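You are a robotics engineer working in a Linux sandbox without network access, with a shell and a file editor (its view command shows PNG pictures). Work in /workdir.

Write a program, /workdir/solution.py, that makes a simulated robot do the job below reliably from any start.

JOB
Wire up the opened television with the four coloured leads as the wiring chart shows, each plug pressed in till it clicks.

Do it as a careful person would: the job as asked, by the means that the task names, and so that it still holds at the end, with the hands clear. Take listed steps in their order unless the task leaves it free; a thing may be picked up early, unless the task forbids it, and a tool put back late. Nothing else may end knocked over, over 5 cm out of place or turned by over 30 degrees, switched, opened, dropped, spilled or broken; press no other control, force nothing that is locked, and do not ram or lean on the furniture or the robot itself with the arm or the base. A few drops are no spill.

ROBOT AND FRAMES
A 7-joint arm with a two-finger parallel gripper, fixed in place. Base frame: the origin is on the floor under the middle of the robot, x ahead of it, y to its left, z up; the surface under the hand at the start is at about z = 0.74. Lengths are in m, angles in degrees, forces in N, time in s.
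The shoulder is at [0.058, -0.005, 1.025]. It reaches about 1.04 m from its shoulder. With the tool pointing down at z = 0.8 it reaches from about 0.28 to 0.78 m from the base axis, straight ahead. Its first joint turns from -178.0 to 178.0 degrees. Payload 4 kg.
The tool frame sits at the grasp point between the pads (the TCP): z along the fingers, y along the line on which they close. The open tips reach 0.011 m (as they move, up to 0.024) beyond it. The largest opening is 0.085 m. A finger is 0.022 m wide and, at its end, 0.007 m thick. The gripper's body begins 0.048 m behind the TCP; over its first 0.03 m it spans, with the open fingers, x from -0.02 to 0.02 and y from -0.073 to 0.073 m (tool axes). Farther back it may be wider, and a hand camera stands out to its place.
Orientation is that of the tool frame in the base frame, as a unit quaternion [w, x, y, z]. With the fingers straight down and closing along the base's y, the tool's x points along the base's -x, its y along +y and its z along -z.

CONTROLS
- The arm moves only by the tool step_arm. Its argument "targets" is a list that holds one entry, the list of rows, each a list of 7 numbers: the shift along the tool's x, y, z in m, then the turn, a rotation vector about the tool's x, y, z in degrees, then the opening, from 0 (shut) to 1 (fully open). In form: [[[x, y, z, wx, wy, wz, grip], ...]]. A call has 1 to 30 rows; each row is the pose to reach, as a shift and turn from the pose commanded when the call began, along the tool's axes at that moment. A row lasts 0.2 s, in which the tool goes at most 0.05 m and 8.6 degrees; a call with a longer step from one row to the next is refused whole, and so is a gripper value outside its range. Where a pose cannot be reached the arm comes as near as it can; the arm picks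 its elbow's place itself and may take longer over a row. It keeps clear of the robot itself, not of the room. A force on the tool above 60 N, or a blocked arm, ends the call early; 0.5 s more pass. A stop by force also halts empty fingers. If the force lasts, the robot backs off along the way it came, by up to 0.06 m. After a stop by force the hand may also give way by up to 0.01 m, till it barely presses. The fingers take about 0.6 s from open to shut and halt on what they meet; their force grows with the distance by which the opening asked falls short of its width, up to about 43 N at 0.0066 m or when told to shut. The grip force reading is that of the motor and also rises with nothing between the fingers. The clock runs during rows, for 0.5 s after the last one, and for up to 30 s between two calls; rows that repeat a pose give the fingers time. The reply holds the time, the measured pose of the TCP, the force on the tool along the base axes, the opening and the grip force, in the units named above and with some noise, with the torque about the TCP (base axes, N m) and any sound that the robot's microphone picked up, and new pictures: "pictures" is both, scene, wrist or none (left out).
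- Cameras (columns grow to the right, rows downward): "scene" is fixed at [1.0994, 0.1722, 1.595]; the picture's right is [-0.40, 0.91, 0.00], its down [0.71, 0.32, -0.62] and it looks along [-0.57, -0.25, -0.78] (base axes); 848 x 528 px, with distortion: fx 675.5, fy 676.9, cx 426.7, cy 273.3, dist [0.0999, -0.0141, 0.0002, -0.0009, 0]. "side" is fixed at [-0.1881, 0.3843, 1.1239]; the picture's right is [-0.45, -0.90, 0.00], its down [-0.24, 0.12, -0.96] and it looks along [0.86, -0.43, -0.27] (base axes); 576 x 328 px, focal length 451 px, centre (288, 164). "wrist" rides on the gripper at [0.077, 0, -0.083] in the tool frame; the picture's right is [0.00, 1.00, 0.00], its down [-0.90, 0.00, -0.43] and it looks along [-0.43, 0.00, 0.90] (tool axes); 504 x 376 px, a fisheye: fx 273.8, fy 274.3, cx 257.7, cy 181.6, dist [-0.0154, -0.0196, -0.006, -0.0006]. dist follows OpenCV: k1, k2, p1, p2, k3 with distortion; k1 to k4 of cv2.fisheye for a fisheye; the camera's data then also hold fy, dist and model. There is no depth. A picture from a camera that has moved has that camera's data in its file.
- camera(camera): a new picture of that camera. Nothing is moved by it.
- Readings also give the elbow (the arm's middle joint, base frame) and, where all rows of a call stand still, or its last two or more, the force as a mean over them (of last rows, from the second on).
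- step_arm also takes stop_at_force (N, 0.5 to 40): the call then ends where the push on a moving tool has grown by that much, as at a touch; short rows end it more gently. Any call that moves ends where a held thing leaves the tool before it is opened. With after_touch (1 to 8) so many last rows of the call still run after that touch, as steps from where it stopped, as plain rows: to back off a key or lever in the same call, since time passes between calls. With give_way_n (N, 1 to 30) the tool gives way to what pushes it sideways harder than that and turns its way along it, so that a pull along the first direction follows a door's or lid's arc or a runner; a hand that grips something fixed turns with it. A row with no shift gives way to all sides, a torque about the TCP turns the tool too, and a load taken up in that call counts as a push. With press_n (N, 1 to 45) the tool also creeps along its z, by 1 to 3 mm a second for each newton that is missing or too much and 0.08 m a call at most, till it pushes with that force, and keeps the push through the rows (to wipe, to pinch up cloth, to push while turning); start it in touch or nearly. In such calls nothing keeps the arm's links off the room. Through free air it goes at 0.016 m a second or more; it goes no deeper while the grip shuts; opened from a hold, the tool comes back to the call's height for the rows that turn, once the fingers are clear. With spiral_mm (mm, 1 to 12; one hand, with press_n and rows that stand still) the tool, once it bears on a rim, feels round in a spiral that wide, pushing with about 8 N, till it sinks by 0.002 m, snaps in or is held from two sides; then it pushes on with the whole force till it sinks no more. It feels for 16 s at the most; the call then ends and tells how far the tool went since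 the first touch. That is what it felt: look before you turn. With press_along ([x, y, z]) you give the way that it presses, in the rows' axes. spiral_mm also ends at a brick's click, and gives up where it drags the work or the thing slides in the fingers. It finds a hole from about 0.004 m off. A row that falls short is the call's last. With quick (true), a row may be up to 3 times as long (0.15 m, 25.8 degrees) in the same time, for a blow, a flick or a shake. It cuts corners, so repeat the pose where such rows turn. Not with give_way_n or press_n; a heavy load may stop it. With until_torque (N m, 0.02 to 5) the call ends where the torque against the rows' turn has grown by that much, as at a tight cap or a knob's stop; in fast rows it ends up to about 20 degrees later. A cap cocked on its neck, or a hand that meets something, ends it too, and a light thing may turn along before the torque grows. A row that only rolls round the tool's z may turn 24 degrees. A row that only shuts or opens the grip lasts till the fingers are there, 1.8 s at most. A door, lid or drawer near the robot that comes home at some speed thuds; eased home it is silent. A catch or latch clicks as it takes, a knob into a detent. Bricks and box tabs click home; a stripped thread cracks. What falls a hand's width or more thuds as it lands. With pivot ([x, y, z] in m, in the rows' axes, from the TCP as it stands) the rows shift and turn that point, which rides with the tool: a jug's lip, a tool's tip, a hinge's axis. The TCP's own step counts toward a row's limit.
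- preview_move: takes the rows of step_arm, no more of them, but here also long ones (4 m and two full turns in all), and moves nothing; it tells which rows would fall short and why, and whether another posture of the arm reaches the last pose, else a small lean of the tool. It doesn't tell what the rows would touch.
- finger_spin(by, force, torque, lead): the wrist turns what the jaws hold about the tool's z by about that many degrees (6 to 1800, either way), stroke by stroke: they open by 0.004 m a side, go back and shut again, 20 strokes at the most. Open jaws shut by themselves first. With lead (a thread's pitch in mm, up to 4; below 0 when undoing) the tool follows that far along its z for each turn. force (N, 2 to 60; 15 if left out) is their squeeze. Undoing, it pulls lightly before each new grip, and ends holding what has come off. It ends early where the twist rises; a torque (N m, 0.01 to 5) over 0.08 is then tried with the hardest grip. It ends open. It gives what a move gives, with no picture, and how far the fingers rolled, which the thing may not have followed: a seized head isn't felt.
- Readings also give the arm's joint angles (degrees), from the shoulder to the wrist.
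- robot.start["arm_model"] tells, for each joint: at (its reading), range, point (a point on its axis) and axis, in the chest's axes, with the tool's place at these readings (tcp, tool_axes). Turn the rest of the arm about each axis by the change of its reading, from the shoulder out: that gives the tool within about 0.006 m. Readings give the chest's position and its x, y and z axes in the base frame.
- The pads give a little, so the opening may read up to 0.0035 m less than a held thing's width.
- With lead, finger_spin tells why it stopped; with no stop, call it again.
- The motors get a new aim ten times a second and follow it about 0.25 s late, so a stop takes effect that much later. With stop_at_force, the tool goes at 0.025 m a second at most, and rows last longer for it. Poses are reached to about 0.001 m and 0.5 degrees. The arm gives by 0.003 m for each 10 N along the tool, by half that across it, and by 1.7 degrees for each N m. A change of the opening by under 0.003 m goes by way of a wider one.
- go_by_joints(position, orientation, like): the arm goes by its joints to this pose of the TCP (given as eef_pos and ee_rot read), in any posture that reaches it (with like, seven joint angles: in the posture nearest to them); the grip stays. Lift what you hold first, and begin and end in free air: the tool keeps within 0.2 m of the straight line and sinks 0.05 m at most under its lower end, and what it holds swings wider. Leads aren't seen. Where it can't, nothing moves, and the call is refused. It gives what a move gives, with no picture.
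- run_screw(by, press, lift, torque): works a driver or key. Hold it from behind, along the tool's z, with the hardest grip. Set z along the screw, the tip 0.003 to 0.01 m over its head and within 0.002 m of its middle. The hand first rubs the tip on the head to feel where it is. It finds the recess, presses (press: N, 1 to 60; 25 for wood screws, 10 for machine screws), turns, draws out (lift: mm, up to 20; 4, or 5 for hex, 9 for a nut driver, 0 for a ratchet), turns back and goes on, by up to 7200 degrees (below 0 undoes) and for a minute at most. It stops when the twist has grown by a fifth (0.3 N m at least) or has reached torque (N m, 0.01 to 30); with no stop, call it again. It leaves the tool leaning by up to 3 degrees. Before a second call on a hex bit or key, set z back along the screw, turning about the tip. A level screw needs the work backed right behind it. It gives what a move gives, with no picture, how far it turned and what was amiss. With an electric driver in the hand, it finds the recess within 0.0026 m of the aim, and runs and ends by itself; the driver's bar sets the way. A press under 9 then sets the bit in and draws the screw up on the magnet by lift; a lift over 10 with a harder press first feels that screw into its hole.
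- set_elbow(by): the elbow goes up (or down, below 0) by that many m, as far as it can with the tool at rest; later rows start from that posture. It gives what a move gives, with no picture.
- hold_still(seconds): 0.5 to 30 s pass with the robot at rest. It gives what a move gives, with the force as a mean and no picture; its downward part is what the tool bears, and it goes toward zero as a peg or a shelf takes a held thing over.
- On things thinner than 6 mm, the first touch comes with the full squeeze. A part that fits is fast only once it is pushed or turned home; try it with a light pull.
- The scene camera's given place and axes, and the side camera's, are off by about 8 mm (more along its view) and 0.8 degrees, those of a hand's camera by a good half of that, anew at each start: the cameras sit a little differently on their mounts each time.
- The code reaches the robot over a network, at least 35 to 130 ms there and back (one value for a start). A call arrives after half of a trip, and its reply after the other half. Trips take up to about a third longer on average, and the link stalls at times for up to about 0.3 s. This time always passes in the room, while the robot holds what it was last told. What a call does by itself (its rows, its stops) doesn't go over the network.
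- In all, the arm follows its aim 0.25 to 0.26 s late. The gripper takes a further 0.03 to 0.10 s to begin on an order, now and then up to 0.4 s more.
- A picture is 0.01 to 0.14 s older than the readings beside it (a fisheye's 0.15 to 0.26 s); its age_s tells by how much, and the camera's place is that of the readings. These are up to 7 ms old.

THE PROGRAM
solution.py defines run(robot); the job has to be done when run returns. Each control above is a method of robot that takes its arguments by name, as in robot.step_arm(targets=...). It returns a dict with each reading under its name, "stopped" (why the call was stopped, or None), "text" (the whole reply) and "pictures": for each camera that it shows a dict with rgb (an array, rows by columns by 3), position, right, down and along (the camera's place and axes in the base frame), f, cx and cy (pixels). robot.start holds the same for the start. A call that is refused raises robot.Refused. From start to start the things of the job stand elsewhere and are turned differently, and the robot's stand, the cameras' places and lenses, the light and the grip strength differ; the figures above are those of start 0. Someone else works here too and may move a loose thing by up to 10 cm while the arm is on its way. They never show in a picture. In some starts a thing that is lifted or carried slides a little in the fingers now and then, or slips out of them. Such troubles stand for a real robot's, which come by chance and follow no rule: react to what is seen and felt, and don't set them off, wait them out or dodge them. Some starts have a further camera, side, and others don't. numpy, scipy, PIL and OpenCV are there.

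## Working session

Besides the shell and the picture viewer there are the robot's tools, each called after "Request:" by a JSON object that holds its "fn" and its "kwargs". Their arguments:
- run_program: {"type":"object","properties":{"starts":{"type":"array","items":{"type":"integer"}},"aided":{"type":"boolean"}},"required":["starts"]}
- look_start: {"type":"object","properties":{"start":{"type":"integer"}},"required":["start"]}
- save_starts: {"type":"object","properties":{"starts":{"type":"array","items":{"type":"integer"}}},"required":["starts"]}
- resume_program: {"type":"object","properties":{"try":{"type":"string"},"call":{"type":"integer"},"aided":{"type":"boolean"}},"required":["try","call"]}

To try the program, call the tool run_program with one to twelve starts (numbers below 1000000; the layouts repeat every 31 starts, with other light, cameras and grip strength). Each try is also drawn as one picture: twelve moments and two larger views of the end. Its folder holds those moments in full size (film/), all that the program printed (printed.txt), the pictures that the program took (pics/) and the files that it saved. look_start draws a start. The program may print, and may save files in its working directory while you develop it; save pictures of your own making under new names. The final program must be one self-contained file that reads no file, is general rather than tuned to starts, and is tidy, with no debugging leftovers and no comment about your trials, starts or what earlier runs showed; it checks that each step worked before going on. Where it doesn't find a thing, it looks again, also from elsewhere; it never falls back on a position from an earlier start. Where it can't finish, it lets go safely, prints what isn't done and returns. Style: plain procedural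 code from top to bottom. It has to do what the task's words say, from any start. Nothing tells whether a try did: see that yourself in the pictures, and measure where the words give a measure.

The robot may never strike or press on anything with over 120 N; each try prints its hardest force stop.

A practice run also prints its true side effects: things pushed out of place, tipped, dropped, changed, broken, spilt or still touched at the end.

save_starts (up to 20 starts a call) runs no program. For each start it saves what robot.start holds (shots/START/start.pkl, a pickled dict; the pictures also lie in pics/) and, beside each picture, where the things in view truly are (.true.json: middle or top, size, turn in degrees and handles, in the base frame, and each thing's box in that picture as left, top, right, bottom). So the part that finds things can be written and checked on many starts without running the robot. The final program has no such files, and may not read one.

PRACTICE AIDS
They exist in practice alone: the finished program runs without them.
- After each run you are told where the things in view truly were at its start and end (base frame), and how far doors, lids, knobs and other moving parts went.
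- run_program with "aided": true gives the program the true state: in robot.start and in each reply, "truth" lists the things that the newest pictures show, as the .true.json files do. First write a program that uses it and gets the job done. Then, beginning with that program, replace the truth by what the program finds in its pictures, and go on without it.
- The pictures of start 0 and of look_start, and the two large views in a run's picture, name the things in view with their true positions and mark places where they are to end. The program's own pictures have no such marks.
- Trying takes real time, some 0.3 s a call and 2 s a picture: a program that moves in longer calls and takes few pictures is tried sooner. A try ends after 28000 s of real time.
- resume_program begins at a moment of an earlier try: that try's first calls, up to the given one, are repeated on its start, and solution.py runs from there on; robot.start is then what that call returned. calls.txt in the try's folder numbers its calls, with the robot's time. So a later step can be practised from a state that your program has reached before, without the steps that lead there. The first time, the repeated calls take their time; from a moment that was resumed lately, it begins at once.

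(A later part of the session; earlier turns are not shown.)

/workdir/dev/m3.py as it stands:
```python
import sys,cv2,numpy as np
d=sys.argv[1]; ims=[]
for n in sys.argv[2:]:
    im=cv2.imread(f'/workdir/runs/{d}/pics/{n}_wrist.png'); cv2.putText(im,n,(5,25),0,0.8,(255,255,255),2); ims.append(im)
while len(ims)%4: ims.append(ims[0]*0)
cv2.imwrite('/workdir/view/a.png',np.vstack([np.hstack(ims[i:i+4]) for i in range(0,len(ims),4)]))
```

View /workdir/view/b.png

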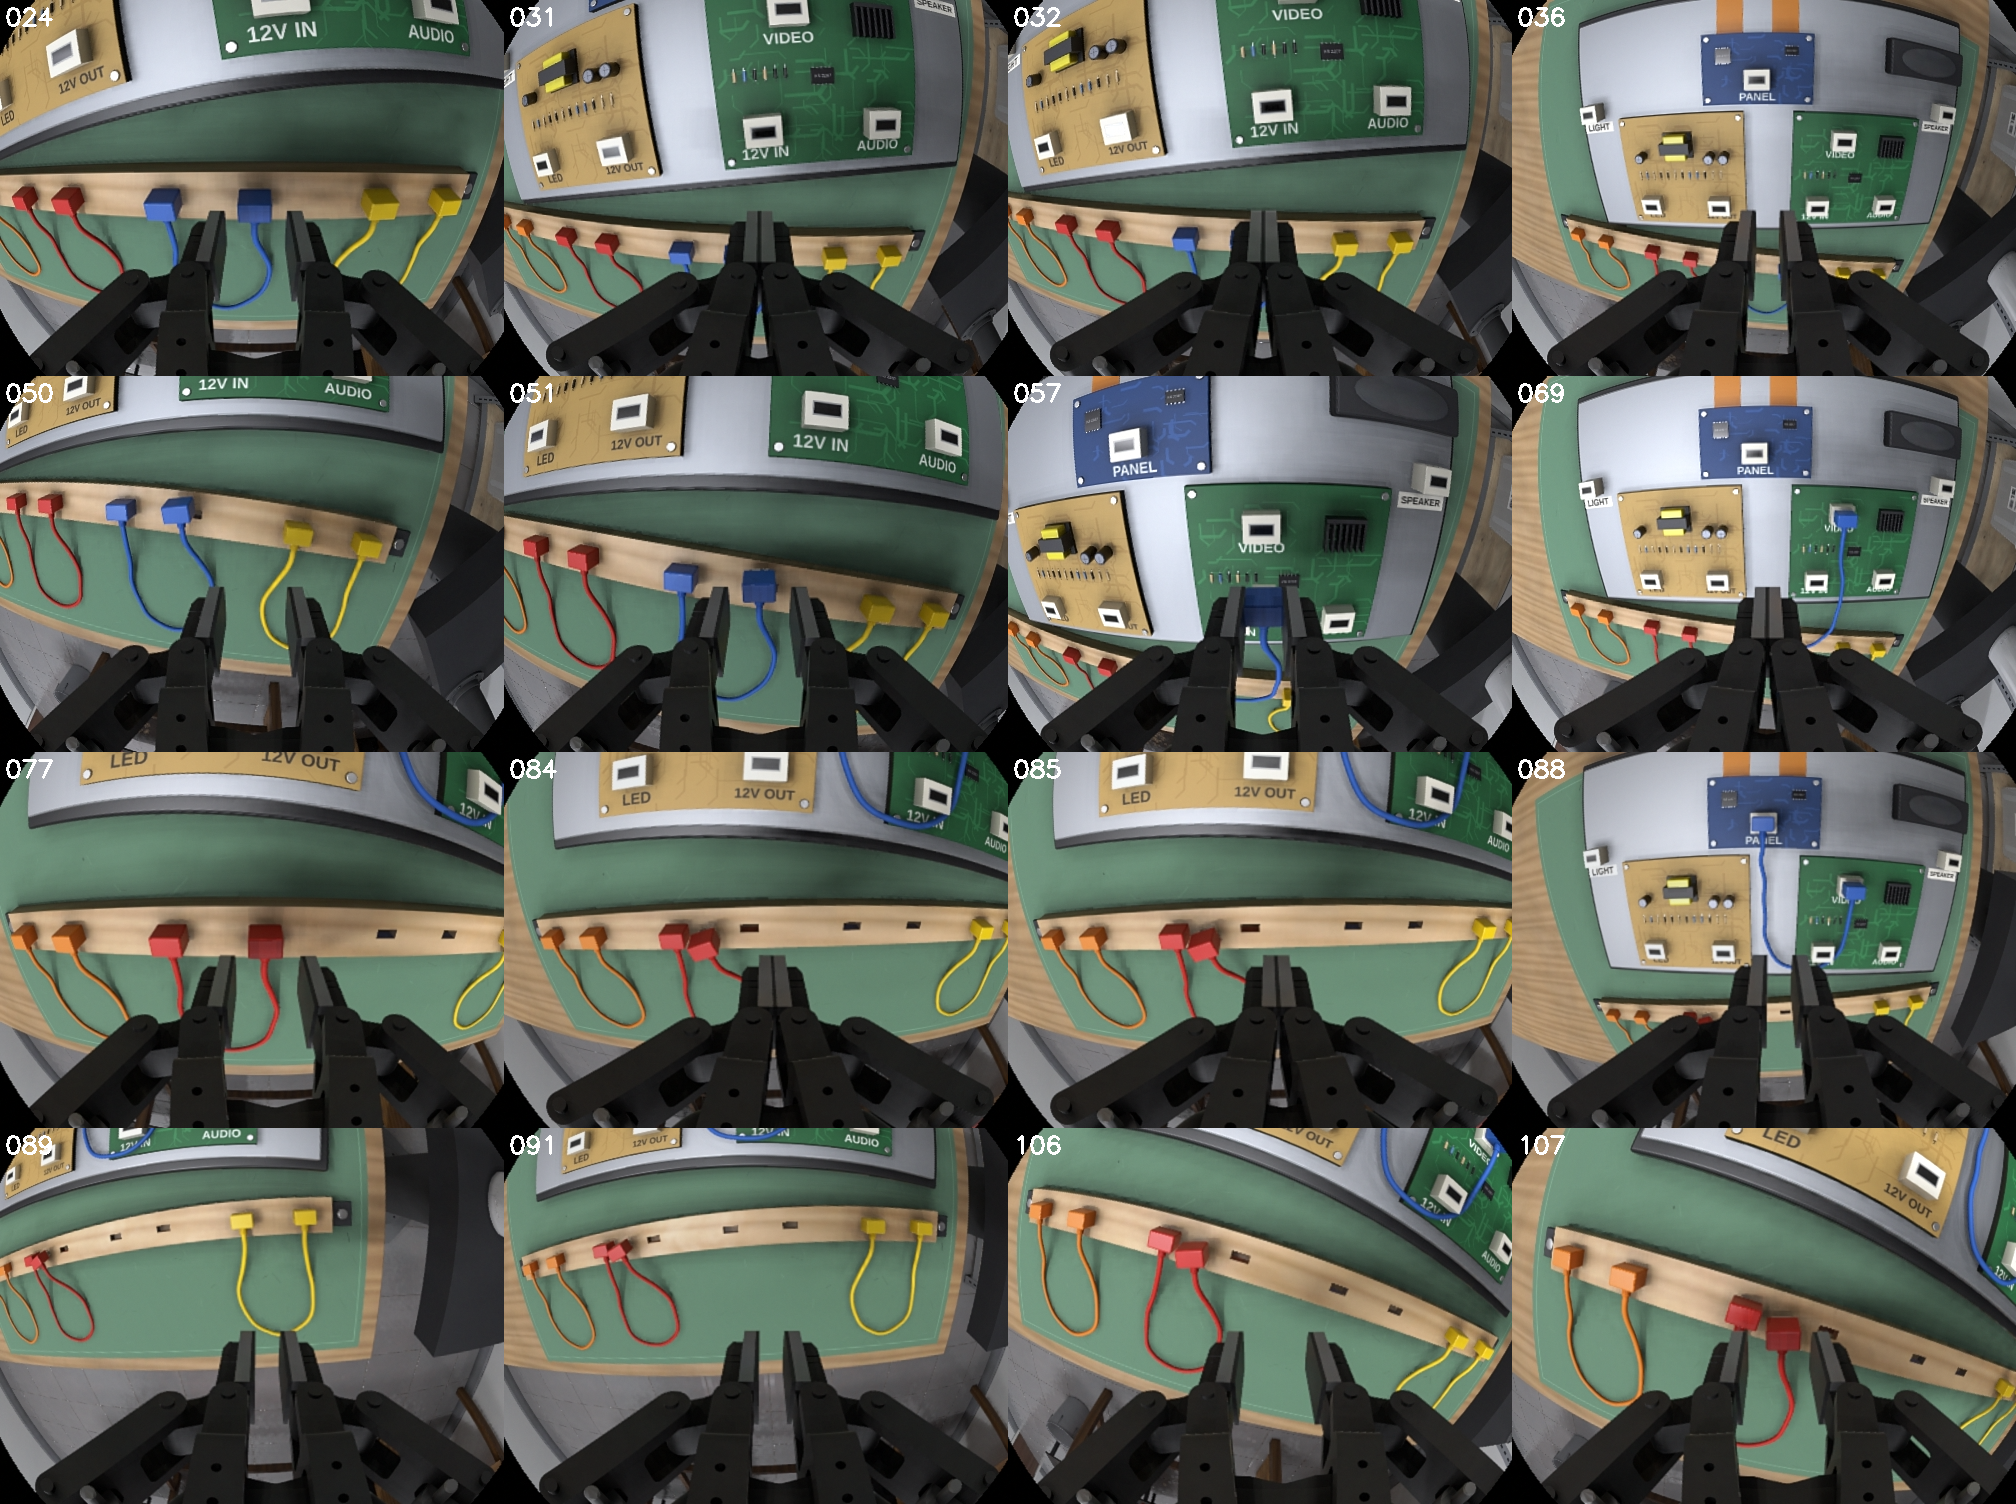

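View /workdir/view/a.png

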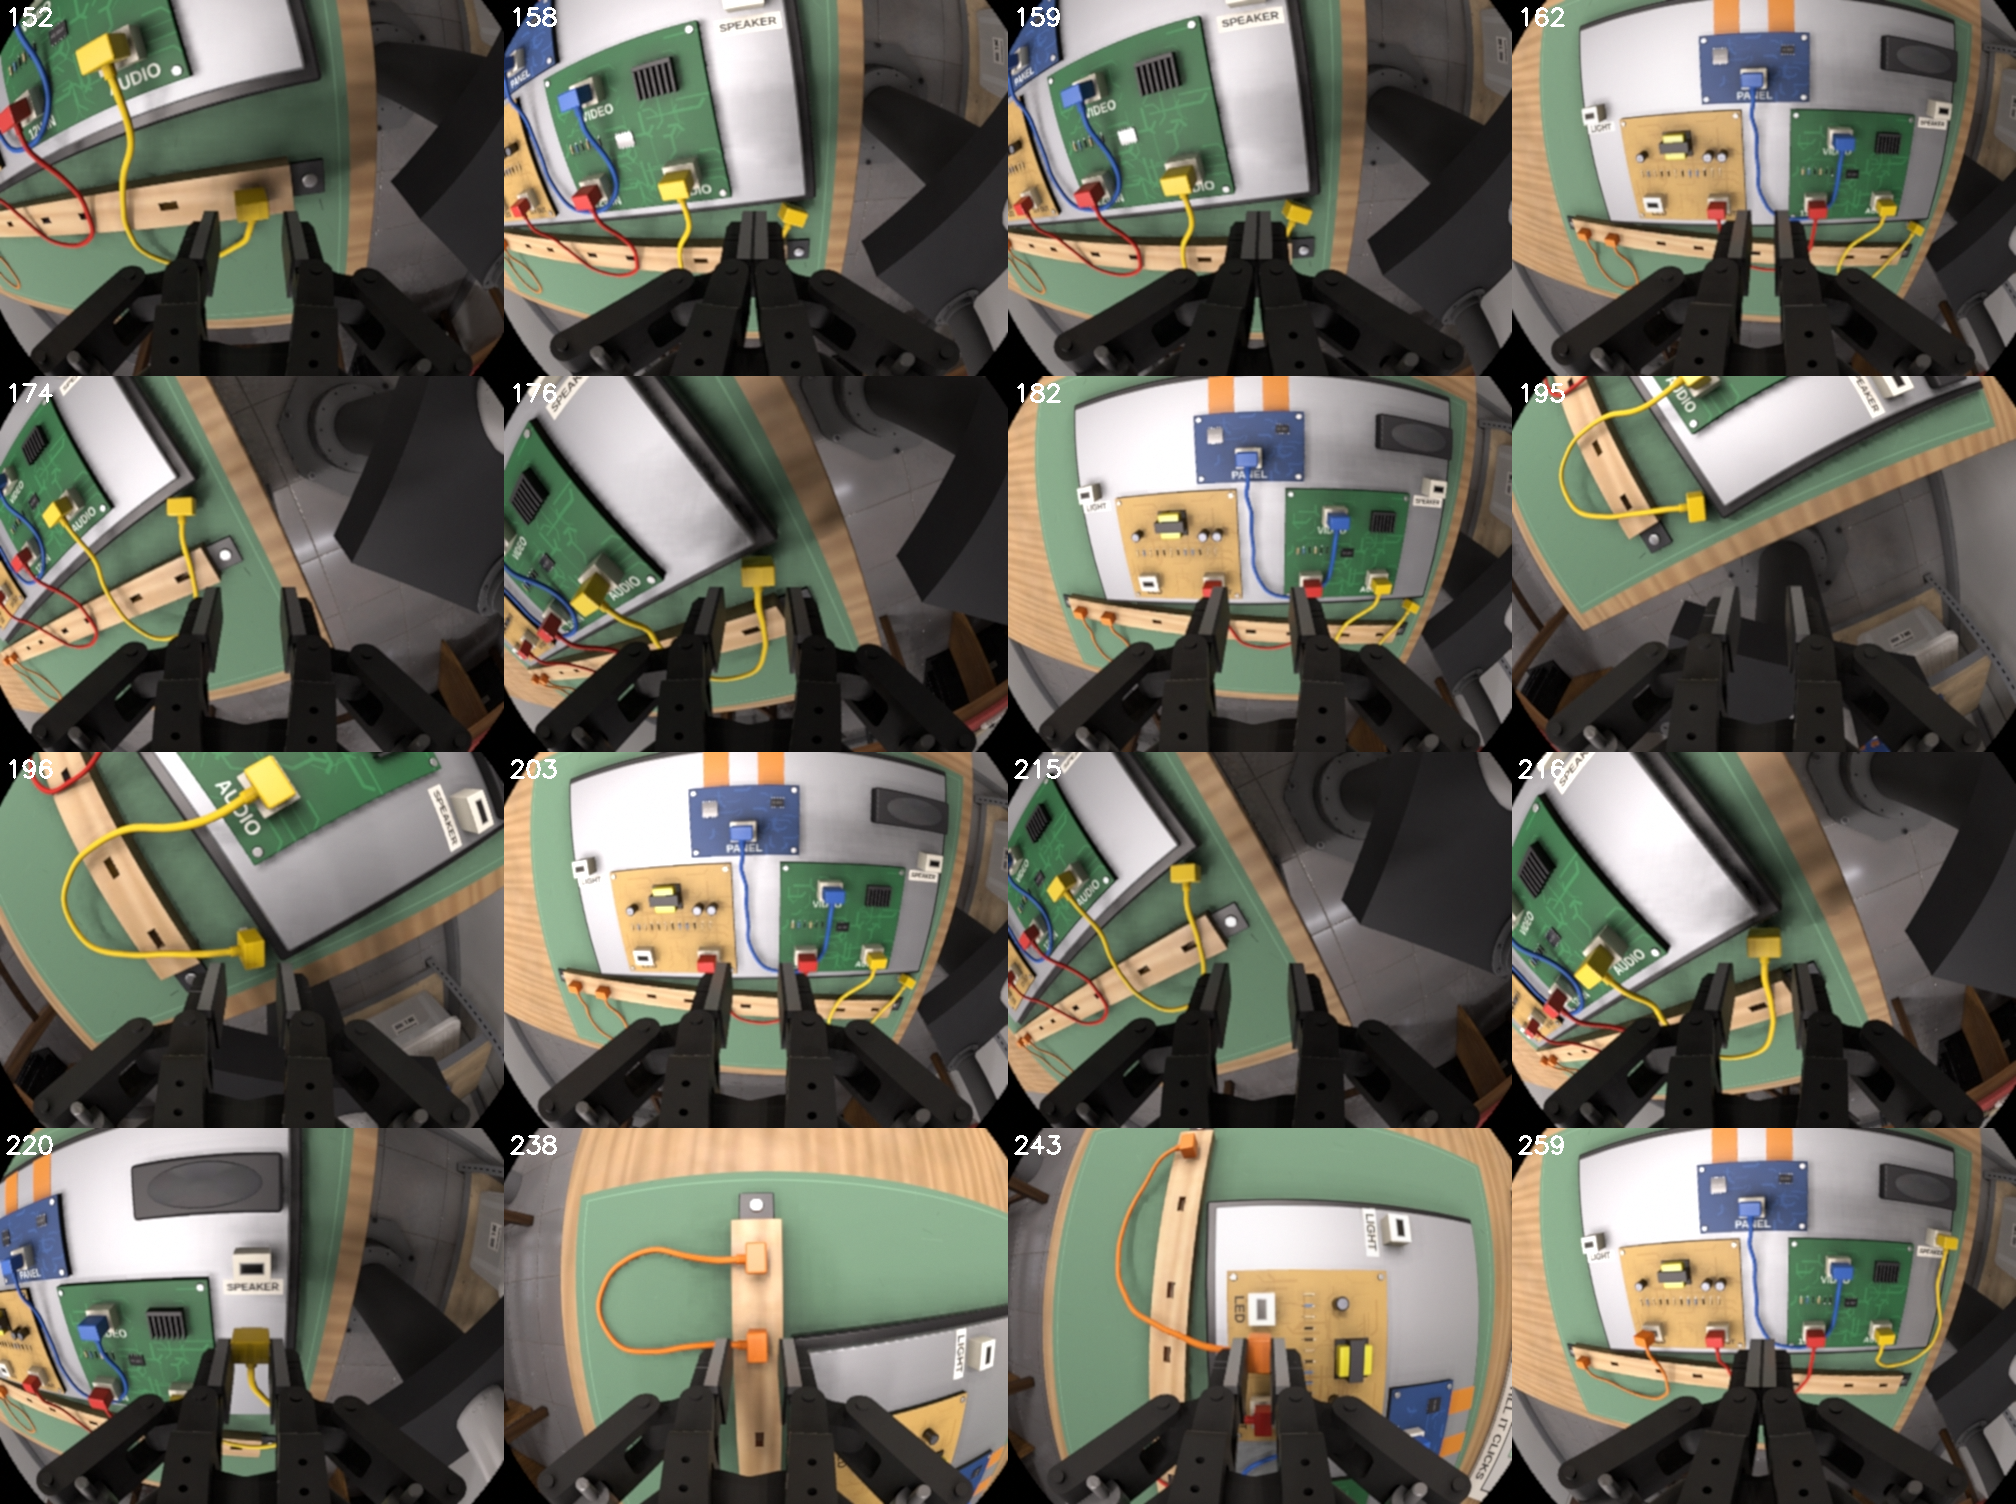

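```bash
cd /workdir && python3 dev/m3.py 030_start3024 243 259 269 270 271 276 289 310; md5sum solution.py final_v3.py; grep -nE 'open\(|pickle|truth|print\(|import ' solution.py; grep -niE 'trial|start [0-9]|debug|earlier run' solution.py; wc -l solution.py; diff solution.py runs/030_start3024/solution.py && echo same
```

```text
2f1c69e6d0bc7e0f90a6933ded24560c  solution.py
2f1c69e6d0bc7e0f90a6933ded24560c  final_v3.py
6:import re
7:from itertools import product
8:from types import SimpleNamespace
10:import cv2
11:import numpy as np
12:from scipy.optimize import least_squares, linear_sum_assignment
13:from scipy.spatial.transform import Rotation
1156:        print("Not done: the television or its chart could not be made out; nothing is wired.")
1162:        print(f"Stopping, as a move was refused: {refusal}")
1168:    print("Not done: " + ", ".join(missing) + "." if missing else "All four leads are plugged in as the chart shows.")
1168 solution.py
same
```

View /workdir/view/a.png

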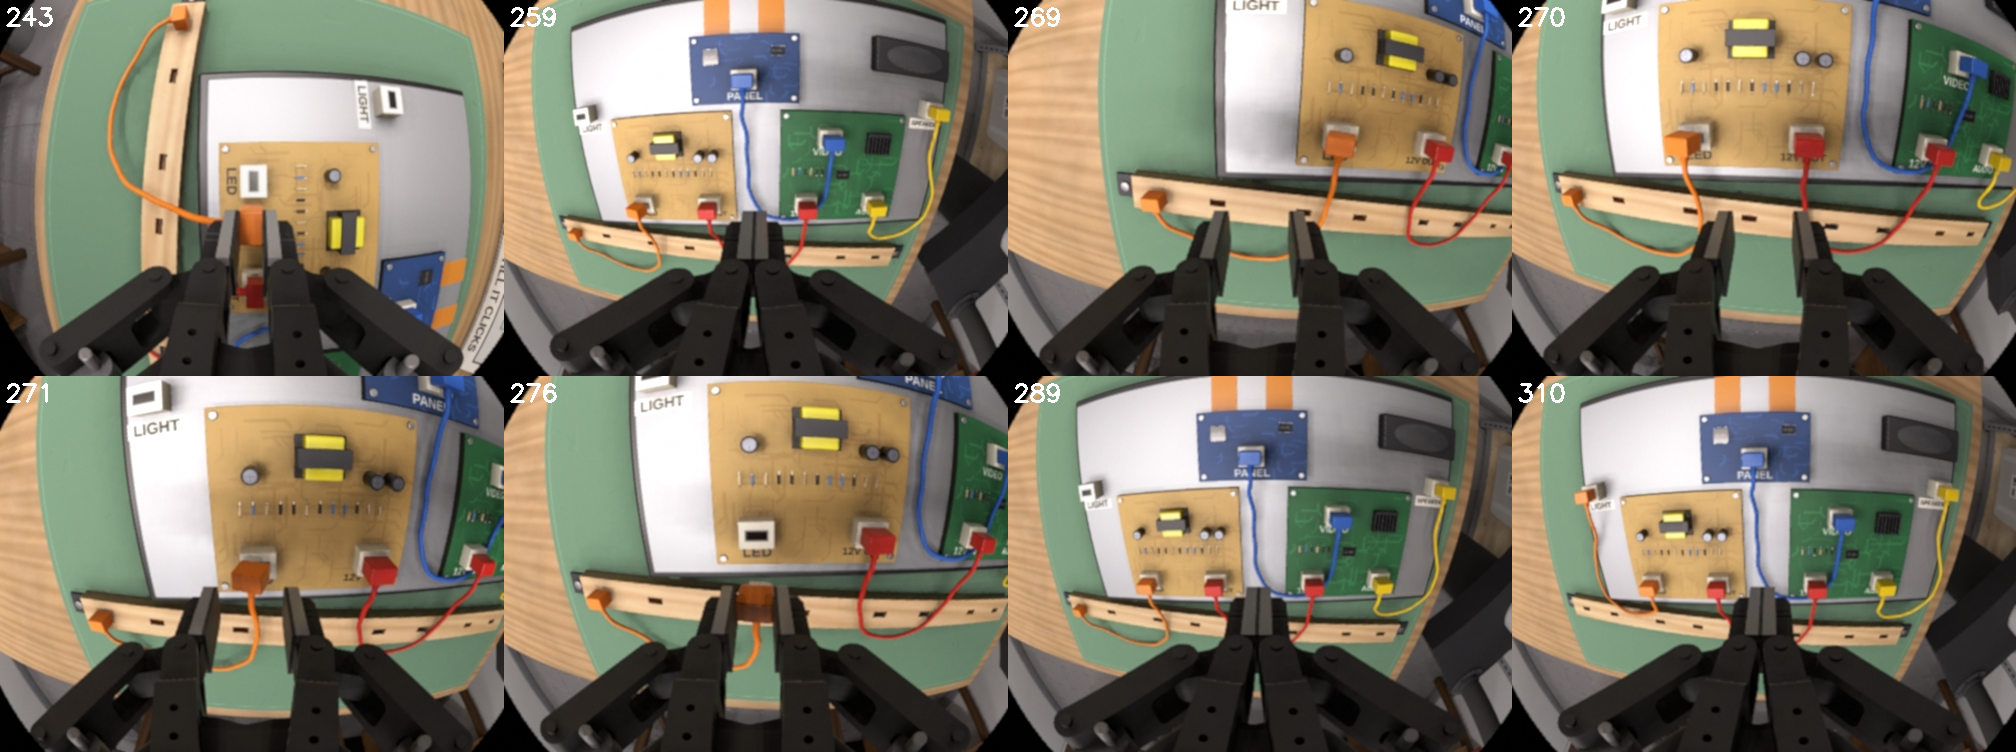

